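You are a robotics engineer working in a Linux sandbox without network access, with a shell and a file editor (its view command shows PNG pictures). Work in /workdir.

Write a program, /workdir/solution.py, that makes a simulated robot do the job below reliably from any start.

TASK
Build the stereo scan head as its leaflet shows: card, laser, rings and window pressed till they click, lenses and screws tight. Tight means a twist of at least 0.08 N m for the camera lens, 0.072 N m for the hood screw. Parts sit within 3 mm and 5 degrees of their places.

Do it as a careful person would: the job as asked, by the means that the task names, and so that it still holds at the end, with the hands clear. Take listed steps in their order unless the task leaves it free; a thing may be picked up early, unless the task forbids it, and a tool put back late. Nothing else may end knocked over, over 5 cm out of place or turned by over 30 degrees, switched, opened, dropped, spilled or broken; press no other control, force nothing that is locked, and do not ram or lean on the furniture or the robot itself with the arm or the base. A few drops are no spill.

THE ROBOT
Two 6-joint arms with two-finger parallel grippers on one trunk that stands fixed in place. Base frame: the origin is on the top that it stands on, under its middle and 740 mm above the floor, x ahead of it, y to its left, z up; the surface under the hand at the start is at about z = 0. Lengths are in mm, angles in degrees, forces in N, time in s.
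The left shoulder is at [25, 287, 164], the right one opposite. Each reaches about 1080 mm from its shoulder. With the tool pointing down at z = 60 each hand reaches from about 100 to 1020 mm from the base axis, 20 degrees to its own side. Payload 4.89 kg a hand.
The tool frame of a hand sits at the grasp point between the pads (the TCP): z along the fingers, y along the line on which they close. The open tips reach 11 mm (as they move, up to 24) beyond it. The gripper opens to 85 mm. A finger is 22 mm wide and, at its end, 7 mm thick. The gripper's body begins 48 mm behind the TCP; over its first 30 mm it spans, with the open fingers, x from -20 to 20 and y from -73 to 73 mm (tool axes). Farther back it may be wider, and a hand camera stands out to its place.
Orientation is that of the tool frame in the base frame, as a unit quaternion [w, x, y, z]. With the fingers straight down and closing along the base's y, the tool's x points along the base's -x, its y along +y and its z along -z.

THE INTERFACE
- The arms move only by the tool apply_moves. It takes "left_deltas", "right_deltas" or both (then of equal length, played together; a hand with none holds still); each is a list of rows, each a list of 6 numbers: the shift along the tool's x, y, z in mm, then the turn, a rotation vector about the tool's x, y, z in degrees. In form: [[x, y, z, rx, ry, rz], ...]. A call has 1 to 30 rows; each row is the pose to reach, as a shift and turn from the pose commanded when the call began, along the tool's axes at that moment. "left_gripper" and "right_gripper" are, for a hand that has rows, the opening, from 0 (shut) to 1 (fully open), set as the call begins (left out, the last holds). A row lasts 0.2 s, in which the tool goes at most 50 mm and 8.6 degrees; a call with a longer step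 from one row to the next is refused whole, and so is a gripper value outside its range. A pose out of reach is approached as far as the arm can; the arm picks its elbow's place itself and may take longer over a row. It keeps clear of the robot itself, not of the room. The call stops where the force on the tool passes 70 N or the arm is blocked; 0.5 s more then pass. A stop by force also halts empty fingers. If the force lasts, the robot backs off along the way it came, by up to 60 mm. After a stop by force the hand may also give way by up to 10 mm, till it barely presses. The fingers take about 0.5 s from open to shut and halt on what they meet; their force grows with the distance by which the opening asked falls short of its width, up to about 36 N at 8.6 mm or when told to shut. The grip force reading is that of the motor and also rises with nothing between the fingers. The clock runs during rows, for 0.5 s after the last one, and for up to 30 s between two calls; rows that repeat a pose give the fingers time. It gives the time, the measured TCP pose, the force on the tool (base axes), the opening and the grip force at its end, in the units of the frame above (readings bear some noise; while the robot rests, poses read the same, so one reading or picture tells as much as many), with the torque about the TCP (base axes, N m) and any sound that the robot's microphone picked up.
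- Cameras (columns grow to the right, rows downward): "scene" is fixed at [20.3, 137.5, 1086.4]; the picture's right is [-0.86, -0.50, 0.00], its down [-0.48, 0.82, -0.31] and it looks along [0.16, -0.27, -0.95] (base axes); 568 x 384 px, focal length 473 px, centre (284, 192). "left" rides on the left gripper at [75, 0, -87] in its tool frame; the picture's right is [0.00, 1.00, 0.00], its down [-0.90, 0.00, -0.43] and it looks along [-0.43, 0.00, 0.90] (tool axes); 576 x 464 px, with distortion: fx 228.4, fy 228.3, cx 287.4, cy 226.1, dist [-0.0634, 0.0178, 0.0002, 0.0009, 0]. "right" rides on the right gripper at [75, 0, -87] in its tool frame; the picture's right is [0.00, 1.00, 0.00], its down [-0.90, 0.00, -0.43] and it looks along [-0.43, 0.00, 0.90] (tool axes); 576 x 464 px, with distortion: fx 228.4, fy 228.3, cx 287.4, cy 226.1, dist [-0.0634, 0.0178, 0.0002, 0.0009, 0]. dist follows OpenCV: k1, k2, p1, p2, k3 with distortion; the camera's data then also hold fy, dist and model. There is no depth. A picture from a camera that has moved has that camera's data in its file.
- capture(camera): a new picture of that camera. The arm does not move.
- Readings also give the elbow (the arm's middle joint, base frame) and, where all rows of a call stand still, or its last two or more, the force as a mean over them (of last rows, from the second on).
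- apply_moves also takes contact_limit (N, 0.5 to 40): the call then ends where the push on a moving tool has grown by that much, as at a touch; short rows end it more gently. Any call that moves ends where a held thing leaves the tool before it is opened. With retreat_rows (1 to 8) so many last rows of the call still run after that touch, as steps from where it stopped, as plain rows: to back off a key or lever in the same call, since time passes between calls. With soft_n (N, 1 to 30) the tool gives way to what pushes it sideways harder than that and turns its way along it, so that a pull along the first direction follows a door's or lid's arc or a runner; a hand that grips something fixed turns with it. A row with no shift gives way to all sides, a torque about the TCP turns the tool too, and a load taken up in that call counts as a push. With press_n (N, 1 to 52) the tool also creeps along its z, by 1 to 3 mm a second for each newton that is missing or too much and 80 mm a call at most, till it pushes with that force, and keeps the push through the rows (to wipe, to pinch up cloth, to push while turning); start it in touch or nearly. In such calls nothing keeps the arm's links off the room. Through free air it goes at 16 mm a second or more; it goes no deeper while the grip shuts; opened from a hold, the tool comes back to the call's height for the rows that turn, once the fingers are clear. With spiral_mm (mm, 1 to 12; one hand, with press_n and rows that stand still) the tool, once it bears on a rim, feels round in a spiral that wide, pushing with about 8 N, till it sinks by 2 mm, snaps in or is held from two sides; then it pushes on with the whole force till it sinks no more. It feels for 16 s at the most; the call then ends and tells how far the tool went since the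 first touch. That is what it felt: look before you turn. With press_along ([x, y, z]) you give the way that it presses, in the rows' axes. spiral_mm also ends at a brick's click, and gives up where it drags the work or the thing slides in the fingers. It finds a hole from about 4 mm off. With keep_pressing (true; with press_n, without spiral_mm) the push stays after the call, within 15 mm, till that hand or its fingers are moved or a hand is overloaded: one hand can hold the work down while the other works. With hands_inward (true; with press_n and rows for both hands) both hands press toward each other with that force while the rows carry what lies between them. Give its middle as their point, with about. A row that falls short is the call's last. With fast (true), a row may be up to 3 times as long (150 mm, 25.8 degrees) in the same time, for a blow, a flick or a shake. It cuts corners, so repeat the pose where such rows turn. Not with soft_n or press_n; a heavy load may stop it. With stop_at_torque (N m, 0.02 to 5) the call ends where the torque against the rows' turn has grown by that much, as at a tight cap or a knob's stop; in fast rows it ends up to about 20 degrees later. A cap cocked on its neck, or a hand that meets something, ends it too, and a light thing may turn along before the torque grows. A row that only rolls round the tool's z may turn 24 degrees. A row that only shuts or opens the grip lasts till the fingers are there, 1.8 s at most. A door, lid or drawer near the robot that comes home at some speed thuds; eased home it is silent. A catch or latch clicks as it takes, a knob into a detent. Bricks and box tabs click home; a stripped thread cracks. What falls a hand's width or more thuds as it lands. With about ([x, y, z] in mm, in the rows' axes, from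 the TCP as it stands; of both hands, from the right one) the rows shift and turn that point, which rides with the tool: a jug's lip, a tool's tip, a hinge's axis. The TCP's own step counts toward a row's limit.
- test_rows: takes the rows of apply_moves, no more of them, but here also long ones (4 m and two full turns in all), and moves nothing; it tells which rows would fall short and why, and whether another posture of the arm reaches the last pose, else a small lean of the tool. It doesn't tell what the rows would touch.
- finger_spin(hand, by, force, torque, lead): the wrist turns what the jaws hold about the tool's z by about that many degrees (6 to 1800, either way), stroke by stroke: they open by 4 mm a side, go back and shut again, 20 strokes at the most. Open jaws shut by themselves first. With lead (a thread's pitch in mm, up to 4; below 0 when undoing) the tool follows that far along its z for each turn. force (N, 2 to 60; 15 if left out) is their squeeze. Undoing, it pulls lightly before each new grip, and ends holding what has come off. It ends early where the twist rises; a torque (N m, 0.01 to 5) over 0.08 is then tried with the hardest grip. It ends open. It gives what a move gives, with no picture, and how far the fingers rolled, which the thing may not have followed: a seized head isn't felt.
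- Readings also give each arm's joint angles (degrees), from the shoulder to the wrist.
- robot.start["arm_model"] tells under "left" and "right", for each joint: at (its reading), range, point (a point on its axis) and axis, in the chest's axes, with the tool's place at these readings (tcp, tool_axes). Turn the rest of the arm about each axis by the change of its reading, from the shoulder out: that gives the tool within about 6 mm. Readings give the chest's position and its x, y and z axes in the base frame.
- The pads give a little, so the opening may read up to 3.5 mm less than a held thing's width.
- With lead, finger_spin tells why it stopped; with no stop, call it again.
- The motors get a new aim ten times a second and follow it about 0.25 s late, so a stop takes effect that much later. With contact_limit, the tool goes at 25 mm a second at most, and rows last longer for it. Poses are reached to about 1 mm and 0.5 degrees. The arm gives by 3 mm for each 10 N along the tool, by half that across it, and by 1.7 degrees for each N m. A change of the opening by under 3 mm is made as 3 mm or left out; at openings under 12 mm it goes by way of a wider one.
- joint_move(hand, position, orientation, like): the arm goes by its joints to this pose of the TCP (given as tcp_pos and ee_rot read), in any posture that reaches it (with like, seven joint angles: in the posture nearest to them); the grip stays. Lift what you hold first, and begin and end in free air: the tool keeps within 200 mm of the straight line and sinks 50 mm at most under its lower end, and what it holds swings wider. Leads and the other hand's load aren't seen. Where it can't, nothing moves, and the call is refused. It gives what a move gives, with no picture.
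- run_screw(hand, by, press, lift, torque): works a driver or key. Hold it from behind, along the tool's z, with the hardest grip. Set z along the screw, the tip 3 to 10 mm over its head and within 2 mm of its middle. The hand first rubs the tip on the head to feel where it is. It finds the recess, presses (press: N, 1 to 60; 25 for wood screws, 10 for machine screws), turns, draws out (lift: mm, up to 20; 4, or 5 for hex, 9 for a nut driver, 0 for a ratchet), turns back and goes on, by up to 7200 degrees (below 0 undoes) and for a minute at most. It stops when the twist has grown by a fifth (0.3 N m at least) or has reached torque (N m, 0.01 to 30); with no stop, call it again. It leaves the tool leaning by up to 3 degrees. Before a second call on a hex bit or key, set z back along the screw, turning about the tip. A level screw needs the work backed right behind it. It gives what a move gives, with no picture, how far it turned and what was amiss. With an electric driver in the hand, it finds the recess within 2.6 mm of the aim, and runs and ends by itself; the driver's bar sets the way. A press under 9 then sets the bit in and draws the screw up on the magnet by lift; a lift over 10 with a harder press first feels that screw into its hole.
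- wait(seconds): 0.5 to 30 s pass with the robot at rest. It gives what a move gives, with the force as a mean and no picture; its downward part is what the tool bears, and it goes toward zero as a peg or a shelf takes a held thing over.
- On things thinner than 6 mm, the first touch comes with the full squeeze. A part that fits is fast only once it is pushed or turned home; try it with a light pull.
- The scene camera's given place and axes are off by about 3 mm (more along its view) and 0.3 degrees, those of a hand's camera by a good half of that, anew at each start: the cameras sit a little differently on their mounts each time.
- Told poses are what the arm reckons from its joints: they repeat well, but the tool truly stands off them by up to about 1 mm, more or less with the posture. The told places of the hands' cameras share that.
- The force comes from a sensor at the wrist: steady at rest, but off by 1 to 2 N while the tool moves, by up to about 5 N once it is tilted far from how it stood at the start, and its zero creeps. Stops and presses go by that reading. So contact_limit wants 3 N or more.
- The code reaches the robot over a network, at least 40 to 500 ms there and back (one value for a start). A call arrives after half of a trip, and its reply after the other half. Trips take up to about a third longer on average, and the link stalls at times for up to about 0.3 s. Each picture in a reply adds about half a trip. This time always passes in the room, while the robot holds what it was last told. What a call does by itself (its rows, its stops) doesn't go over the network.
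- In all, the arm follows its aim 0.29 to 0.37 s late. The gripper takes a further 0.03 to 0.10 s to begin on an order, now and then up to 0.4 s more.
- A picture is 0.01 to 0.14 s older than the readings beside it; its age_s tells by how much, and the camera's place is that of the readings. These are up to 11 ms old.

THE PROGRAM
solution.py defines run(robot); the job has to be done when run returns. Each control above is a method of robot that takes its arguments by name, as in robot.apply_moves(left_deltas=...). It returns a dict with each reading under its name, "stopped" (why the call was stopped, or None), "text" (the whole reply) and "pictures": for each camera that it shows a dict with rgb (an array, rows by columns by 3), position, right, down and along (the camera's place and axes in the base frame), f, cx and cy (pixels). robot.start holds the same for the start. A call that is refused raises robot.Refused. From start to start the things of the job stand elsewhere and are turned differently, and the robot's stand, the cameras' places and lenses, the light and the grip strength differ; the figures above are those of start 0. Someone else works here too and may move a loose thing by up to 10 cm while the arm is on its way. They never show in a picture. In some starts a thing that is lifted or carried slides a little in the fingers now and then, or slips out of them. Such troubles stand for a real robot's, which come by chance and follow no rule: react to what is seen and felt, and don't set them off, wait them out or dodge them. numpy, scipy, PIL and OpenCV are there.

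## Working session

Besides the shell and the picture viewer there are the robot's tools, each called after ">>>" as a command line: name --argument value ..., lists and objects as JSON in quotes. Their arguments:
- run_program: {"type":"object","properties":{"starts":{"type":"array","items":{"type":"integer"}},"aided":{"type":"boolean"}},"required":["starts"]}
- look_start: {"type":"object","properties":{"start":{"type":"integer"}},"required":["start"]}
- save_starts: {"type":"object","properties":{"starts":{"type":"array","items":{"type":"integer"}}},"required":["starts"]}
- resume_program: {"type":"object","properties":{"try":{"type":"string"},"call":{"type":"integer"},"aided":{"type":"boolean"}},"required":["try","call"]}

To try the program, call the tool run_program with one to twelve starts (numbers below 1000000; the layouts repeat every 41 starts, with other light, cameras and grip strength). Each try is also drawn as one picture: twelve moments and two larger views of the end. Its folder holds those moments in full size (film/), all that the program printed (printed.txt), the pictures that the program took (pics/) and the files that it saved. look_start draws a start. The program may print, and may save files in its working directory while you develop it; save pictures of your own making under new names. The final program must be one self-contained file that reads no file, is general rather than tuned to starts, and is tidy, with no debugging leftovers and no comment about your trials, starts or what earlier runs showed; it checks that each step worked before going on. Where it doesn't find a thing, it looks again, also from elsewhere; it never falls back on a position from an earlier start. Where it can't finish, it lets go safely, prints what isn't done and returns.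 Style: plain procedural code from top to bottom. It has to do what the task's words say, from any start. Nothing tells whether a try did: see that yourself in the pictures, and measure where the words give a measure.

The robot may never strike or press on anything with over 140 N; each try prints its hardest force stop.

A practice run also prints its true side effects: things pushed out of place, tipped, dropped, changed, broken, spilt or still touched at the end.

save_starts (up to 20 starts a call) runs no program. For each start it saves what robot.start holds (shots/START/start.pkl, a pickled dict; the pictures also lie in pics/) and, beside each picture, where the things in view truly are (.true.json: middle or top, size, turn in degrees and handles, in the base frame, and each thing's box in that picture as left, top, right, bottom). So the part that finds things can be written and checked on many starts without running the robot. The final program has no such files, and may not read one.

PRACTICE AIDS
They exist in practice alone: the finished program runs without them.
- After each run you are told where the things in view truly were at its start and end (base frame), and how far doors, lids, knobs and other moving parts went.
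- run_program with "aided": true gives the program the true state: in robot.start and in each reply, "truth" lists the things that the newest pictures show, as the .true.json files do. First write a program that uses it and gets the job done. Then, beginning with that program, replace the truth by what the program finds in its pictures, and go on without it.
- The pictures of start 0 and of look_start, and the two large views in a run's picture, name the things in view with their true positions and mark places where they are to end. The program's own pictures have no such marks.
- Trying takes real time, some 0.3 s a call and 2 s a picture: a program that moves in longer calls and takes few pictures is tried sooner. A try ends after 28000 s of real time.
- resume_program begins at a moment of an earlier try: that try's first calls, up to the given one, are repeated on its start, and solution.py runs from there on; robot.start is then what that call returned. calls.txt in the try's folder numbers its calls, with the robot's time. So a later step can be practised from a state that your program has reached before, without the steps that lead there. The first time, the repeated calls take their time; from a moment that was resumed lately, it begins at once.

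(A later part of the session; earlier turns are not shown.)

```bash
cd /workdir; cat src/a_geometry.py src/b_parts.py
```

```text
import itertools
import re

import cv2
import numpy as np
from scipy import ndimage
from scipy.spatial.transform import Rotation

HANDS = ("left", "right")
OTHER = {"left": "right", "right": "left"}
UP = np.array([0.0, 0.0, 1.0])


class Trouble(Exception):
    """A step did not work out."""


# ---------------------------------------------------------------- frames (4 x 4, mm and degrees)

def frame(position=(0, 0, 0), axes=np.eye(3)):
    result = np.eye(4)
    result[:3, :3] = axes
    result[:3, 3] = position
    return result


def shift(x=0.0, y=0.0, z=0.0):
    return frame((x, y, z))


def turn(x=0.0, y=0.0, z=0.0):
    return frame(axes=cv2.Rodrigues(np.radians([x, y, z]))[0])


def twist(six):
    return shift(*six[:3]) @ turn(*six[3:])


def untwist(pose):
    return np.r_[pose[:3, 3], Rotation.from_matrix(pose[:3, :3]).as_rotvec(degrees=True)]


def inverse(pose):
    return frame(-pose[:3, :3].T @ pose[:3, 3], pose[:3, :3].T)


def carry(pose, points):
    return np.asarray(points, float) @ pose[:3, :3].T + pose[:3, 3]


def unit(vector):
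    return vector / np.maximum(np.linalg.norm(vector, axis=-1, keepdims=True), 1e-9)


def heading(vector):
    return np.degrees(np.arctan2(vector[1], vector[0]))


def angle_between(a, b):
    return np.degrees(np.arccos(np.clip(unit(a) @ unit(b), -1, 1)))


def fingers_down(position, yaw):
    """Tool pose that points straight down; the hand camera looks along the heading yaw."""
    return shift(*position) @ turn(z=yaw) @ turn(y=180)


# ---------------------------------------------------------------- shapes

def block(length, width, z0, z1, colour=None, x=0.0, y=0.0, corner=0.5, edged=True):
    """A box standing on the part's x-y plane; edged tells whether its edges show clearly."""
    return {"middle": np.array([x, y, (z0 + z1) / 2]), "half": np.array([length, width, z1 - z0]) / 2,
            "corner": corner, "round": False, "colour": colour, "edged": edged}


def drum(diameter, z0, z1, colour=None, x=0.0, y=0.0, edged=True):
    return dict(block(diameter, diameter, z0, z1, colour, x, y, diameter / 2, edged), round=True)


def distance_to(solid, points):
    """Distance of points (in the solid's part frame) from the solid; below zero inside it."""
    offset = np.abs(points - solid["middle"])
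    if solid["round"]:
        offset = np.stack([np.hypot(offset[..., 0], offset[..., 1]), offset[..., 2]], -1) - solid["half"][1:]
    else:
        offset = offset - solid["half"]
    return np.linalg.norm(np.maximum(offset, 0), axis=-1) + np.minimum(offset.max(-1), 0)


def ray_span(solid, eye, points, shrink=0.15):
    """Where the rays from eye (0) through points (1) enter and leave the solid."""
    start, way, half = eye - solid["middle"], points - eye, solid["half"] - shrink
    way = np.where(np.abs(way) < 1e-9, 1e-9, way)
    a, b = (-half - start) / way, (half - start) / way
    enter, leave = np.minimum(a, b).max(1), np.maximum(a, b).min(1)
    if solid["round"]:
        square = (way[:, :2] ** 2).sum(1)
        nearest = -(way[:, :2] @ start[:2]) / square
        depth = nearest ** 2 - (start[:2] @ start[:2] - half[0] ** 2) / square
        root = np.sqrt(np.maximum(depth, 0))
        enter, leave = np.maximum(enter, nearest - root), np.minimum(leave, nearest + root)
    return enter, leave


def perimeter(solid, spacing):
    """Points round the solid's cross-section, with their outward normals."""
    corner = solid["corner"]
    core = solid["half"][:2] - corner
    count = max(int(np.ceil(corner * np.pi / 2 / spacing)), 3) if solid["round"] else 0
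    points, normals = [], []
    for quarter, signs in enumerate([(1, 1), (-1, 1), (-1, -1), (1, -1)]):
        for angle in (quarter + (np.arange(count) + 0.5) / max(count, 1)) * np.pi / 2:
            normals.append([np.cos(angle), np.sin(angle)])
            points.append(corner * np.array(normals[-1]))
        if not solid["round"]:
            normal = np.round([np.cos((quarter + 1) * np.pi / 2), np.sin((quarter + 1) * np.pi / 2)])
            first = core * signs + corner * normal
            last = 2 * (first @ normal) * normal - first
            steps = max(int(np.linalg.norm(last - first) / spacing), 1)
            for share in (np.arange(steps) + 1) / (steps + 1):
                normals.append(normal)
                points.append(first + share * (last - first))
    return np.array(points) + solid["middle"][:2], np.array(normals)


def outline(solid, eye, spacing):
    """Points on the solid's contour as seen from eye, with tangents and outward normals."""
    z0, z1 = solid["middle"][2] - solid["half"][2], solid["middle"][2] + solid["half"][2]
    flat, side = perimeter(solid, spacing)
    side = np.c_[side, np.zeros(len(side))]
    facing = ((eye[:2] - flat) * side[:, :2]).sum(1) > 0
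    points, tangents, normals = [], [], []
    for z, cap in ((z0, -UP), (z1, UP)):
        on = facing != ((eye[2] - z) * cap[2] > 0)
        points.append(np.c_[flat[on], np.full(on.sum(), z)])
        tangents.append(np.cross(UP, side[on]))
        normals.append(side[on] + cap)
    core = solid["half"][:2] - solid["corner"]
    pivots = solid["middle"][:2] + core * np.array([(1, 1), (-1, 1), (-1, -1), (1, -1)])
    ways = pivots - eye[:2]
    reach = np.linalg.norm(ways, axis=1)
    if facing.any() and reach.min() > solid["corner"]:
        ahead = unit(solid["middle"][:2] - eye[:2])
        angles = np.arctan2(ahead[0] * ways[:, 1] - ahead[1] * ways[:, 0], ways @ ahead)
        steps = max(int((z1 - z0) / spacing), 1)
        heights = z0 + (z1 - z0) * (np.arange(steps) + 1) / (steps + 1)
        for sign in (1, -1):
            graze = sign * angles + np.arcsin(solid["corner"] / reach)
            angle = np.arctan2(ahead[1], ahead[0]) + sign * (graze.max() + np.pi / 2)
            normal = np.array([np.cos(angle), np.sin(angle), 0])
            foot = pivots[graze.argmax()] + solid["corner"] * normal[:2]
            points.append(np.c_[np.tile(foot, (steps, 1)), heights])
            tangents.append(np.tile(UP, (steps, 1)))
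            normals.append(np.tile(normal, (steps, 1)))
    return np.vstack(points), np.vstack(tangents), np.vstack(normals)


def rim(solid, eye, spacing):
    """The edge of the solid's top face (a pocket's mouth, a print), where it faces the eye."""
    z = solid["middle"][2] + solid["half"][2]
    flat, side = perimeter(solid, spacing)
    points, side = np.c_[flat, np.full(len(flat), z)], np.c_[side, np.zeros(len(side))]
    on = unit(eye - points)[:, 2] * np.sign(solid["half"][2]) > 0.25
    return points[on], np.cross(UP, side[on]), side[on]


# ---------------------------------------------------------------- the gripper

def tip_reach(opening):
    """How far the finger tips stand beyond the TCP at this opening."""
    return np.sqrt(57.5 ** 2 - (opening / 2 - 5.7) ** 2) - 33.0


def gripper_solids(opening):
    tip, half = tip_reach(opening), opening / 2
    solids = [block(40, 80, -80, -46)]
    for side in (1, -1):
        solids += [block(22, 8, tip - 38, tip, y=side * (half + 4)),
                   block(22, 14, tip - 38, tip - 5, y=side * (half + 7)),
                   block(36, 34 + 0.3 * half, -80, tip - 40, y=side * (0.85 * half + 14))]
    return solids


def gripper_balls(opening):
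    """The hand as balls (x, y, z, radius) in its tool frame."""
    tip, half = tip_reach(opening), opening / 2
    knuckle = np.array([58.0, -62 - 0.27 * opening])
    joint = np.array([half + 20, tip - 48])
    balls = [(0, 0, -150, 40), (0, 0, -122, 40), (0, 0, -72, 26), (0, 24, -82, 24), (0, -24, -82, 24),
             (80, 0, -99, 21), (55, 0, -112, 12), (-45, 0, -112, 21), (-45, 0, -94, 21)]
    for side in (1, -1):
        for x in (-7.5, 0, 7.5):
            balls.append((x, side * (half + 3.7), tip - 3.7, 3.7))
        for x, back in itertools.product((-4.5, 4.5), (12, 22, 32)):
            balls.append((x, side * (half + 7.2), tip - back, 7.2))
        for x in (-8, 8):
            balls += [(x, side * (half + 8), tip - 47, 11), (x, side * (half / 2 + 10), tip / 2 - 58, 11)]
        for share in (0, 0.5, 1):
            y, z = joint + share * (knuckle - joint)
            balls.append((0, side * y, z, 12))
    return np.array(balls, float)


# ---------------------------------------------------------------- the things of the job
# A part's frame has its origin under its middle, and z up as it sits in the finished head.

DECK, LEDGE, HOOD_TOP, BOSS_TOP = 14.0, 6.0, 43.3, 49.2
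ROOF = LEDGE + HOOD_TOP
CAMERA_X, SCREW_X, SINK_AT, LASER_AT, SLOT_Y = 68.0, 104.0, (-22.0, -8.0), (20.0, -4.0), 19.3


def lying(height, middle, tilt=90.0, spin=0.0):
    return shift(z=height) @ turn(y=tilt) @ turn(z=spin) @ shift(z=-middle)


def toppled(height):
    return shift(z=height) @ turn(x=180)


# solids: the body; marks: holes and prints on top faces or, upended, on undersides; rests: the ways it may
# lie on the bench, the usual one first; key: a colour blob that gives it away (colour, height, radius), or a
# pair of such blobs (and their distance); count: how many the job has.
MODELS = {
    "chassis": {
        "solids": [block(234, 58, 0, LEDGE, "grey", corner=5), block(224, 50, LEDGE, DECK, "grey", edged=False),
                   *[drum(10.5, DECK, 46, "yellow", side * SCREW_X) for side in (1, -1)]],
        "marks": [*[block(29.8, 29.8, 0, DECK, "shade", side * CAMERA_X) for side in (1, -1)],
                  block(25.8, 25.8, 0, DECK, "shade", *SINK_AT), drum(20.8, 0, DECK, "shade", *LASER_AT),
                  block(80.8, 2.3, 0, DECK, "shade", 0, SLOT_Y),
                  *[drum(5, 0, 46, "shade", side * SCREW_X) for side in (1, -1)]],
        "rests": [shift()], "key": ("yellow", 34, 5, 2 * SCREW_X), "body": "grey", "count": 1, "views": (6,),
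        "by edges": 0.85},
    "hood": {
        "solids": [block(234, 58, 0, HOOD_TOP, "light", corner=2),
                   drum(19.5, HOOD_TOP, BOSS_TOP, None, *LASER_AT, edged=False),
                   *[drum(35, HOOD_TOP, BOSS_TOP, None, side * CAMERA_X, edged=False) for side in (1, -1)]],
        "marks": [*[block(1.9, 24, 0, HOOD_TOP, "shade", -34 + 4.8 * i, -8, 0.1) for i in range(6)],
                  *[drum(5.4, 0, HOOD_TOP, "shade", side * SCREW_X) for side in (1, -1)],
                  *[drum(29.2, 0, BOSS_TOP, "hole", side * CAMERA_X) for side in (1, -1)],
                  drum(14.6, 0, BOSS_TOP, "hole", *LASER_AT)],
        "rests": [shift(), *[shift(z=29) @ turn(x=roll) @ shift(z=-HOOD_TOP / 2) for roll in (90, -90)]],
        "key": ("hole", 46, 11, 2 * CAMERA_X), "body": None, "count": 1, "views": (6,), "patches": 1.25},
    "holder": {
        "solids": [block(110, 90, 0, 16, "slate", corner=7)],
        "marks": [drum(5.4, 0, 16, "shade", side * 28, 22.4) for side in (1, -1)],
        "rests": [shift()], "key": ("slate", 14, 36), "body": "slate", "count": 1, "period": 180},
    "card": {
        "solids": [block(79.5, 1.6, 0, 37.4, "green", corner=0.1), block(25.8, 4, 12.5, 34.5, "metal", 0, -2.8),
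                   block(75, 1.8, 1.2, 7.2, "yellow", corner=0.1, edged=False),
                   *[block(13, 1.4, 15.5, 26.5, "shade", side * 28, -1.5, 0.1) for side in (1, -1)]],
        "rests": [shift(z=4), lying(0.8, 18.7, spin=-90), lying(4.8, 18.7, spin=90)],
        "key": ("green", 5, 28), "body": "green", "count": 1, "sure": 0.45, "views": (6, 170)},
    "sink": {
        "solids": [block(25, 25, 0, 34.2, "copper", corner=0.2)],
        "rests": [shift(), lying(12.5, 17), lying(12.5, 17, spin=90), toppled(34.2)],
        "key": ("copper", 14, 12), "body": "copper", "count": 1, "period": 180},
    "laser": {
        "solids": [drum(19.8, 0, 22, "blue"), drum(20.2, 22, 30, "yellow"), drum(19.8, 30, 38, "blue"),
                   drum(12.2, 38, 41.8, None, edged=False)],
        "rests": [lying(10, 19), shift(), toppled(41.8)], "key": ("blue", 10, 13), "body": "blue", "count": 1, "period": 0},
    "module": {
        "solids": [block(28.6, 28.6, 0, 30.5, "red", corner=2), drum(25.3, 30.5, 35.5, "steel")],
        "marks": [drum(17.6, 0, 35.5, "shade")],
        "rests": [shift(), lying(14.3, 15), toppled(35.5)], "key": ("red", 14, 14), "body": "red",
        "count": 2, "period": 90, "shaded below": 5},
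    "screw": {
        "solids": [drum(5, 0, 22, "steel"), drum(9, 22, 26, "steel")],
        "rests": [lying(3.6, 15, 83.8), shift(), toppled(26)], "key": ("steel", 3.5, 6), "body": "steel", "count": 2, "period": 0},
    "lens": {
        "solids": [drum(16, 0, 5.5, "metal", edged=False), drum(23.5, 5.5, 21.4, "dark"),
                   drum(25.4, 21.4, 23.6, "metal", edged=False), drum(27.2, 23.6, 41, "dark")],
        "rests": [lying(13.2, 23, 87), shift(), toppled(41)], "key": ("dark", 13, 13), "body": "dark", "count": 2, "period": 0},
    "ring": {
        "solids": [drum(52, 0, 11.8, "dark")],
        "marks": [drum(35.5, 0, 11.8, "open"), drum(35.5, 11.8, 0, "open")],
        "rests": [shift(), toppled(11.8), lying(26, 5.9)], "key": ("dark", 8, 26), "body": "dark", "count": 2, "period": 0},
    "window": {
        "solids": [drum(26, 0, 15.4, "blue")],
        "marks": [drum(18, 0, 15.4, "shade"), drum(21, 15.4, 0, "shade")],
        "rests": [shift(), lying(13, 7.7), toppled(15.4)], "key": ("blue", 9, 12), "body": "blue", "count": 1, "period": 0},
    "driver": {
        "solids": [drum(5.5, 0, 105, edged=False), drum(25, 105, 128, "copper"), drum(31, 128, 188, "dark"),
                   drum(31, 188, 200, "copper")],
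        "rests": [lying(14.5, 155, 86)], "key": ("copper", 14, 10, 78), "body": "dark", "count": 1},
}


def circle(radius, z):
    angles = np.linspace(0, 2 * np.pi, 30)
    return np.c_[radius * np.cos(angles), radius * np.sin(angles), np.full(30, z)]


# Where the edges alone do not tell a thing's way up: lines on it along which its tone varies (fins, lamps),
# each with the normal of its face, and by how much the tone may vary on a plain face.
PATTERNS = {"sink": ([*[(np.linspace((-9, y, 34), (9, y, 34), 11), UP) for y in (-5, 5)],
                      *[(np.linspace((-9, 12.5 * side, z), (9, 12.5 * side, z), 11), (0, side, 0))
                        for side in (1, -1) for z in (20, 27)]], 0.1),
            "ring": ([(circle(22, 11.8), UP)], 0.35)}


def middle_of(model):
    """The middle of the thing's main body, on its own z axis."""
    return UP * np.average([solid["middle"][2] for solid in model["solids"]],
                           weights=[solid["half"].prod() for solid in model["solids"]])


def settled(kind, pose):
    """Of the poses in which such a thing can lie on the bare bench, the nearest to this one."""
    model = MODELS[kind]
    rests = [rest @ turn(z=spin) for rest in model["rests"] for spin in range(0, 360, model.get("period", 360) or 5)]
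    rest = max(rests, key=lambda rest: rest[2, :3] @ pose[2, :3])
    swing = pose[:3, :3] @ rest[:3, :3].T
    level = turn(z=heading((swing[0, 0] + swing[1, 1], swing[1, 0] - swing[0, 1]))) @ rest
    return shift(*(carry(pose, middle_of(model)) - carry(level, middle_of(model)))[:2]) @ level


def off_rest(thing):
    """By how much a thing is tilted (degrees) and raised (mm) from the nearest way of lying on the bench."""
    level, middle = settled(thing["kind"], thing["pose"]), middle_of(MODELS[thing["kind"]])
    return np.array([angle_between(level[2, :3], thing["pose"][2, :3]), carry(thing["pose"] - level, middle)[2]])


def balls_of(model):
    """A carried thing as balls (x, y, z, radius) in its own frame."""
    balls = []
    for solid in model["solids"]:
        radius = min(solid["half"].min(), 8.0) if not solid["round"] else min(solid["half"].min(), 14.0)
        room = solid["half"] - radius
        spots = [np.linspace(-r, r, int(np.ceil(2 * r / max(2 * radius, 14))) + 1) for r in room]
        for spot in itertools.product(*spots):
            across = np.hypot(spot[0], spot[1])
            scale = min(1.0, room[0] / across) if solid["round"] and across else 1.0
            balls.append([*(solid["middle"] + np.array(spot) * (scale, scale, 1)), radius])
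    return np.array(balls)
```

```bash
cd /workdir; cat src/h_grips.py src/k_job.py
```

```text
# ---------------------------------------------------------------- choosing grips

# How a part is held for fitting: the height of the finger tips on it, its width between them, how far that
# lies off its middle, and the step between the headings of the hand that suit it.
GRIPS = {"chassis": (7, 50, 0, 180), "card": (17, 5.6, -2, 180), "sink": (16, 25, 0, 90), "laser": (20, 20, 0, 15),
         "module": (14, 28.6, 0, 90), "hood": (18, 58, 0, 180), "screw": (21, 9, 0, 15), "lens": (27, 27, 0, 15),
         "ring": (1.5, 52, 0, 15), "window": (3, 26, 0, 15)}
# How a lying part is held across its axis: where along it, its width there, and the tips' height over the bench.
SIDE_GRIPS = {"laser": (4, 20, 4), "lens": (10, 24.8, 5), "screw": (5, 4, 0), "sink": (8, 25, 4),
              "module": (8, 28.6, 4), "window": (7, 26, 4), "ring": (6, 52, 17)}
# How the card is held when it lies flat: where (x, z), the fingers' line (from its x), the width and the awkwardness.
CARD_GRIPS = {"chips down": [*[(x, 18.7, 90, 37.4, 4 * (x == 0)) for x in (28, -28, 0)], *[(0, z, 0, 79.5, 2) for z in (10, 27)]],
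              "chips up": [(0, 11, 0, 25.8, 0), (0, 23.5, 90, 22, 8)]}
STANDING = ("sink", "module", "hood", "ring", "window")     # the parts that usually stand upright on the bench
STAND_OFF = 50.0


def height_of(kind):
    return max(solid["middle"][2] + solid["half"][2] for solid in MODELS[kind]["solids"])


def top_grip(kind, yaw, along=0.0):
    """The tool's pose, in the part's frame, that holds it for fitting."""
    tip, width, offset, _ = GRIPS[kind]
    return shift(along, offset, tip + tip_reach(width)) @ turn(z=yaw) @ turn(y=180)


def pinch(point, yaw, width, lean, bite):
    """A leaning tool pose whose lowest finger corners are bite below the point that they pinch."""
    slope, side = np.tan(np.radians(abs(lean))) + 1e-6, np.sign(lean)
    offset = (min(bite / slope, 22 * np.hypot(1, slope) - bite * slope) - bite * slope) / 2
    corner = fingers_down(point - bite * UP, yaw) @ shift(x=-side * offset) @ turn(y=lean)
    return corner @ shift(side * 11, 0, -tip_reach(width))


def holds_on(kind, pose):
    """Where the fingers can pinch a thing that lies on the bench: point, heading, width, bite, and how awkward that is."""
    tip, width, offset, step = GRIPS[kind]
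    length = height_of(kind)
    turns = [heading(pose[:3, 0]) + yaw for yaw in range(0, 360, step)]
    if pose[2, 2] > 0.9:
        bite = min(8.0, (length - tip) / 2)
        return [(carry(pose, (along, offset, tip + bite)), yaw, width, bite, abs(along) / 10)
                for along in ((0, -35, 35) if kind in ("hood", "chassis") else (0,)) for yaw in turns]
    if kind == "hood":
        return [(carry(pose, (along, 0, HOOD_TOP / 2)) + 22 * UP, yaw, HOOD_TOP, 8.0, abs(along) / 10)
                for along in (0, -35, 35) for yaw in turns]
    if kind == "card":
        face, depth, bite = ("chips down", 0.0, 3.8) if pose[2, 1] > 0 else ("chips up", -3.8, 2.0)
        return [(carry(pose, (x, depth, z)), yaw + line + 90, width, bite, awkward)
                for x, z, line, width, awkward in CARD_GRIPS[face] for yaw in turns]
    along, width, tip = SIDE_GRIPS[kind]
    if pose[2, 2] < -0.9:
        return [(carry(pose, (0, 0, min(length / 2, 10))), yaw, width, 4.0, 0) for yaw in turns]
    point, middle, yaw = carry(pose, (0, 0, along)), carry(pose, (0, 0, length / 2)), heading(pose[:3, 2])
    return [hold for flip in (0, 180) for hold in ((point, yaw + flip, width, point[2] - tip, flip / 60),
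                                                   (middle, yaw + flip + 90, length, middle[2] - min(tip, 2), 16))]


def bench_grips(thing):
    """The ways to take hold of a thing as it lies: the tool's pose, the width, and how awkward that is."""
    level = settled(thing["kind"], thing["pose"])
    holds, tilt = holds_on(thing["kind"], level), thing["pose"] @ inverse(level)
    slanting = itertools.product((-20, 20, -40, 40), holds[::3 if len(holds) > 12 else 1])
    best = 40 * (level[2, 2] < -0.9)     # the hands cannot meet head on, so what is upside down is taken aslant
    grips = [(pinch(point, yaw, width, lean, bite), width, awkward + (abs(lean) != best) * 3 + abs(abs(lean) - best) / 6)
             for lean, (point, yaw, width, bite, awkward) in [*[(0, hold) for hold in holds], *slanting]]
    if thing["kind"] == "screw" and abs(level[2, 2]) < 0.9:
        head, yaw = carry(level, (0, 0, 24)), heading(level[:3, 2])
        grips[:0] = [(pinch(head, yaw + flip, 9, lean, head[2]), 9, 0) for flip, lean in ((0, 45), (180, -45))]
    return [(tilt @ pose, width, awkward + 8 * abs((tilt @ pose)[2, 1])) for pose, width, awkward in grips
            if lowest_tip(tilt @ pose, width) > -1.5]


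def lowest_tip(pose, width):
    """The height of the lowest corner of the finger tips."""
    return (pose @ shift(z=tip_reach(width)))[2, 3] - abs(pose[2, 0]) * 11 - abs(pose[2, 1]) * (width / 2 + 7)


def comfort(hand, pose):
    """From 0 at a joint's limit to 1 where all joints are well inside their ranges."""
    posture = solve_arm(hand, pose)
    return ramp(np.minimum(posture - JOINT_LOW, JOINT_HIGH - posture).min(), 0, 20)


def overview(pose):
    """From -1 to 1: how much of the head the camera of a tool in this pose has before it."""
    return np.clip((head_pose()[:2, 3] - pose[:2, 3]) @ pose[:2, 0] / 60, -1, 1)


def fitting_poses(hand, kind, seat, grasp):
    """Merits and tool poses, the best first, in which the hand can set a part, held like this, into its seat."""
    options = []
    if grasp[2, 2] > (-0.7 if kind == "screw" else -0.9):
        return options
    lowest = 14 if kind == "screw" else 1.5     # a screw drops the rest of the way
    for yaw in range(0, 360, MODELS[kind].get("period", 360) or 15):
        pose = head_pose() @ seat @ turn(z=yaw) @ inverse(grasp)
        free = room(hand, [shift(z=rise) @ pose for rise in (lowest, 25, STAND_OFF + 30)], GRIPS[kind][1] + 6)
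        if free > 0.3:
            options.append((min(free, 8) + 3 * comfort(hand, shift(z=lowest) @ pose) + 2 * overview(pose), pose))
    return sorted(options, key=lambda option: -option[0])


def turning_room(hand, kind, seat):
    """How far the hand can roll either way round a threaded part in its seat, and its pose midway."""
    rolls, free = np.arange(-160, 161, 5), True
    started = [thing for thing in things if thing["state"] == "started"]
    for rise in (STAND_OFF + 30, 25, 1.5):
        postures = [solve_arm(hand, shift(z=rise) @ head_pose() @ seat @ top_grip(kind, yaw)) for yaw in (0, 180)]
        postures = np.array([np.r_[posture[:5], roll] for posture in postures if posture is not None for roll in rolls])
        if not len(postures):
            return 0, None
        free &= clearance(hand, postures[:len(rolls)], GRIPS[kind][1] + 11, None, started, None) > 0.3
    halves = np.minimum(5 * ndimage.distance_transform_edt(np.r_[0, free, 0])[1:-1] - 5, 35 if kind == "screw" else 90)
    poses = shift(z=-rise) @ place_arm(hand, postures[:len(rolls)])[0]
    return max(zip(halves, poses), key=lambda option: option[0] + 3 * overview(option[1]))


def can_fit(hand, kind, seat):
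    return any(fitting_poses(hand, kind, seat, inverse(top_grip(kind, yaw))) for yaw in (0, 90, 180, 270)
               if yaw % GRIPS[kind][3] == 0 and yaw < max(MODELS[kind].get("period", 360), 1))


def grasp_of(thing, pose):
    """The thing's pose in the frame of a tool that takes it at pose; a round thing counts as squarely held."""
    grasp = inverse(pose) @ thing["pose"]
    if MODELS[thing["kind"]].get("period") == 0 and grasp[2, 2] < -0.9:
        grasp = grasp @ turn(z=heading(grasp[1, :3]) - 90)
    return grasp


def misses_with(hand, grasp):
    """How often this hand has failed with about this grasp, either way round."""
    changes = [tried @ inverse(grasp) for side, tried in bench["misses"] if side == hand]
    return sum(np.abs(np.diag(change)).min() > 0.98 and np.linalg.norm(change[:3, 3]) < 10 for change in changes)


def ways_to_take(thing, seat=None):
    """The free grips on a thing, the best first. Those that lead to its seat sooner count for more."""
    kind, ways, fits = thing["kind"], [], {}
    tilt, rise = off_rest(thing)
    able = {hand: seat is not None and tilt < 5 and can_fit(hand, kind, seat) for hand in HANDS}
    for hand, (pose, width, awkward) in itertools.product(HANDS, bench_grips(thing)):
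        if solve_arm(hand, pose) is None or awkward > 5 and any(way["direct"] for way in ways):
            continue
        grasp = grasp_of(thing, pose)
        path = [pose @ shift(z=-back) for back in (3.5 * (rise > 1), 12, 25, STAND_OFF)]
        for margin in (16, 8):
            free = room(hand, path, min(width + margin, 85), skip=[thing])
            if free > 1.5:
                break
        if free <= 1.5:
            continue
        if rise > 1:
            free = min(free, room(hand, path[:1], width, skip=[thing]))
        merit = min(free, 8) + margin / 2 - awkward + 3 * comfort(hand, pose) - 14 * misses_with(hand, grasp)
        merit -= np.abs(solve_arm(hand, pose) - joints(hand)).max() / 90
        key = (hand, *np.round(grasp[:3].ravel(), 1) + 0.0)
        if able[hand] and (grasp[2, 2] < -0.99 or awkward == 0) and key not in fits:
            fits[key] = fitting_poses(hand, kind, seat, grasp)
        passable = (able[OTHER[hand]] or able[hand] and kind in STANDING) and thing["pose"][2, 2] < 0.9 and awkward < 4
        merit += 30 + fits[key][0][0] if fits.get(key) else 15 * passable
        ways.append({"merit": merit, "hand": hand, "pose": pose, "width": width, "opening": min(width + margin, 85),
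                     "direct": bool(fits.get(key)), "ready": bool(fits.get(key)) or passable})
    return sorted(ways, key=lambda way: -way["merit"])


def rough_ways(thing):
    """Slanting, off-centre grips that get a thing out of a tight spot, the best first."""
    dice, level, ways = np.random.default_rng(0), settled(thing["kind"], thing["pose"]), []
    holds, tilt = holds_on(thing["kind"], level), thing["pose"] @ inverse(level)
    swivel = 0 if thing["kind"] in ("chassis", "hood", "card") else 35
    for hand in HANDS * 400:
        point, yaw, width, bite, _ = holds[dice.integers(len(holds))]
        skew, lean, aside = dice.uniform(-1, 1, 3) * (swivel, 45, 8)
        pose = tilt @ pinch(carry(shift(*point) @ turn(z=yaw + skew), (aside, 0, 0)), yaw + skew, width, lean, bite)
        wide = min(width / np.cos(np.radians(skew)) + 22 * np.tan(np.radians(abs(skew))) + 8, 85)
        if lowest_tip(pose, width) > -3 and room(hand, [pose @ shift(z=-STAND_OFF)], wide) > 3:
            free = room(hand, [pose @ shift(z=-back) for back in (0, 12, 25)], wide, skip=[thing])
            swung = tilt @ shift(*point) @ turn(z=skew) @ shift(*-point) @ level
            merit = 2 * min(free, 5) - abs(skew) / 12 - abs(lean) / 15 - abs(aside) / 3
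            merit -= 14 * misses_with(hand, grasp_of(thing, pose))
            if free > -4:
                ways.append({"merit": merit, "hand": hand, "pose": pose, "width": width, "opening": wide, "swung": swung})
    return sorted(ways, key=lambda way: -way["merit"])


def free_spots(near):
    """Points on the middle of the bench, those with most room round them and nearest to a point first."""
    spots = np.mgrid[160:501:20, -400:141:20, 0:1].reshape(3, -1).T.astype(float)
    free = clutter_distance(spots + 8 * UP)
    for pose, solids in screens_of(standing()):
        for solid in solids:
            free = np.minimum(free, distance_to(solid, carry(inverse(pose), spots + 8 * UP)))
    merit = np.minimum(free, 60) - np.linalg.norm(spots[:, :2] - near[:2], axis=1) / 12
    return spots[np.argsort(-merit)]


def meeting(giver, seat):
    """Poses in which the giver shows its load and the other hand takes it for fitting, or None."""
    thing, taker = held[giver], OTHER[giver]
    kind, side, best = thing["kind"], 1 if taker == "left" else -1, (-np.inf, None)
    width, mine = GRIPS[kind][1] + 14, gripper_balls(thing["width"] + 12)
    grips = []
    for yaw, along in itertools.product(range(0, 360, max(GRIPS[kind][3], 90)), (-48, 48) if kind == "hood" else (0,)):
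        yaw += heading(thing["grasp"][1, :3]) * (GRIPS[kind][3] < 90)
        grip = shift(z=7 * (kind == "card")) @ top_grip(kind, yaw, along)
        theirs = gripper_balls(width)
        apart = gaps(carry(thing["grasp"] @ grip, theirs[:, :3]), theirs[:, 3], mine[:, :3], mine[:, 3])
        crossed = abs((thing["grasp"] @ grip)[1, 1]) < 0.5      # crossed fingers would skew a screw
        if apart > 1.5 and crossed != (kind == "screw") and (kind in STANDING or fitting_poses(taker, kind, seat, inverse(grip))):
            grips.append(grip)
    for spot, height in itertools.product(free_spots(MIDDLE + (0, 80, 0))[:40:8], (100, 140, 190)):
        for swing, rise, spin, grip in itertools.product((0, -30, 30, -60, 60), (45, 20, 0), range(0, 360, 45), grips):
            part = shift(*spot + height * UP) @ turn(z=side * 90 + swing) @ turn(y=90 - rise) @ turn(z=spin)
            shown, taking = part @ inverse(thing["grasp"]), part @ grip
            shown_back, taking_back = shown @ shift(z=-STAND_OFF), taking @ shift(z=-STAND_OFF)
            postures = [*map(solve_arm, (giver, taker) * 2, (shown, taking, shown_back, taking_back))]
            if any(posture is None for posture in postures):
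                continue
            merit = 10 * min(comfort(giver, shown), comfort(taker, taking)) - 6 * max(shown[2, 2], taking[2, 2])
            merit -= (np.abs(postures[0] - joints(giver)).max() + abs(postures[1][5])) / 90
            merit += 4 * side * (shown[1, 2] - taking[1, 2])        # each wrist stays on its own side
            if merit > best[0] and room(giver, [shown, shown_back], thing["width"] + 12, thing) > 18:
                arms = [arm_balls(hand, posture, 40) for hand, posture in zip((giver, taker), postures)]
                apart = min(gaps(one[0][:, :one[2]], one[1][:one[2]], two[0][0], two[1])[0] for one, two in (arms, arms[::-1]))
                if apart > 30 and room(taker, [taking, taking_back], width) > 18:
                    best = (merit, (shown, grip))
        if best[1]:
            break
    return best[1]


# ---------------------------------------------------------------- the job

# The leaflet's steps after the chassis: each part and its seat, in the chassis's frame.
STEPS = [("card", shift(0, SLOT_Y, LEDGE)), ("sink", shift(*SINK_AT, LEDGE)), ("laser", shift(*LASER_AT, LEDGE)),
         *[("module", shift(side * CAMERA_X, 0, LEDGE)) for side in (1, -1)], ("hood", shift(z=LEDGE)),
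         *[("screw", shift(side * SCREW_X, 0, ROOF - 22)) for side in (1, -1)],
         *[("lens", shift(side * CAMERA_X, 0, 37.5)) for side in (1, -1)],
         *[("ring", shift(side * CAMERA_X, 0, ROOF)) for side in (1, -1)], ("window", shift(*LASER_AT, ROOF))]


def loose(kind):
    return [thing for thing in things if thing["kind"] == kind and thing["state"] == "loose"]


def within_reach(pose):
    """Whether each step could be done by some hand, were the chassis at this pose."""
    kept = things[:]
    things[:] = [thing for thing in standing() if thing["kind"] != "chassis"]
    things.append({"kind": "chassis", "state": "fitted", "rank": 0, "pose": pose})
    for rank, (kind, seat) in enumerate(STEPS, 1):
        things[:] = [thing for thing in things if thing["kind"] != kind or thing["state"] != "loose"]
        able = any(can_fit(hand, kind, seat) for hand in HANDS)
        able = able and (kind not in TWIST or max(turning_room(hand, kind, seat)[0] for hand in HANDS) >= 25)
        things.append({"kind": kind, "state": "fitted", "rank": rank, "pose": pose @ seat})
        if not able:
            break
    things[:] = kept
    return able


def set_up_chassis(robot):
    """Do the next thing that leaves the chassis standing where the head can be built on it."""
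    hand = next((hand for hand in HANDS if held[hand] is not None), None)
    if hand is not None:
        held[hand]["moved"] = True
        put_aside(robot, hand, within_reach)
    elif not loose("chassis"):
        take_stock(robot)
    else:
        chassis = loose("chassis")[0]
        doubtful = chassis.get("astray") or chassis.get("glimpsed")
        if doubtful or not look_closely(chassis, look_round(robot, chassis["pose"][:3, 3], 1)[0]):
            seek(robot, chassis)
        elif off_rest(chassis).max() < 1 and (chassis.get("moved") or within_reach(chassis["pose"]) or not ways_to_take(chassis)):
            add_to_head(chassis, shift())
        else:
            fetch(robot, chassis)


def advance(robot, kind, seat):
    """Do the next thing that brings a part of this kind into its seat."""
    hand = next((hand for hand in HANDS if held[hand] is not None), None)
    thing = held.get(hand) or next((thing for thing in things if thing["state"] == "started"), None)
    if thing is None and not loose(kind):
        bench["upset"].add(kind)
        take_stock(robot)
    elif thing is None:
        merits = [max([way["merit"] for way in ways_to_take(thing, seat)], default=-99)
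                  + 199 * any(map(thing.get, ("misfit", "astray", "glimpsed"))) for thing in loose(kind)]
        fetch(robot, loose(kind)[int(np.argmax(merits))], seat)
    elif hand is None:
        tighten(robot, thing, seat)
    elif not thing.get("misfit") and fitting_poses(hand, kind, seat, thing["grasp"]):
        fit_part(robot, hand, seat)
    elif not thing.get("misfit") and (poses := meeting(hand, seat)):
        hand_over(robot, hand, *poses)
    else:
        if not thing.get("misfit"):
            bench["misses"].append((hand, thing["grasp"]))
        put_aside(robot, hand, lambda pose: any(
            way["ready"] for way in ways_to_take(dict(thing, pose=pose, state="loose"), seat)))


def do_step(robot, kind, seat):
    """Work at one step till it is done, recovering from what goes wrong on the way. Tells whether it is."""
    done, troubles, bench["misses"] = len(fitted()), 0, []
    for _ in range(36):
        try:
            if troubles >= 3 and not any(held.values()):
                troubles = 0
                take_stock(robot)
            elif kind == "chassis":
                set_up_chassis(robot)
            else:
                advance(robot, kind, seat)
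        except (Trouble, robot.Refused) as trouble:
            troubles += 1
            print(f"{trouble}; trying again")
            note("TROUBLE", trouble)
        if len(fitted()) > done:
            return True
    return False


def start_up(robot):
    """Raise both hands, and count the far side of the bench as taken till it has been seen."""
    take_in(robot.start)
    bench["fixtures"] = [(np.eye(4), [block(400, 2000, 0, 265, x=720)])]
    for hand in HANDS:
        aim[hand] = tool(hand)
        glide(robot, hand, shift(z=max(345 - aim[hand][2, 3], 1)) @ aim[hand])


def clear_hands(robot):
    """Put down whatever is still held and take both hands out of the way."""
    for hand in HANDS:
        try:
            if held[hand] is not None:
                put_aside(robot, hand)
            park(robot, hand)
        except (Trouble, robot.Refused) as trouble:
            print(trouble)


def run(robot):
    start_up(robot)
    steps = [("chassis", shift()), *STEPS]
    while steps and do_step(robot, *steps[0]):
        print(f"{steps.pop(0)[0]}: done")
    clear_hands(robot)
    print("not done: " + ", ".join(kind for kind, _ in steps) if steps else "The scan head is built.")
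```

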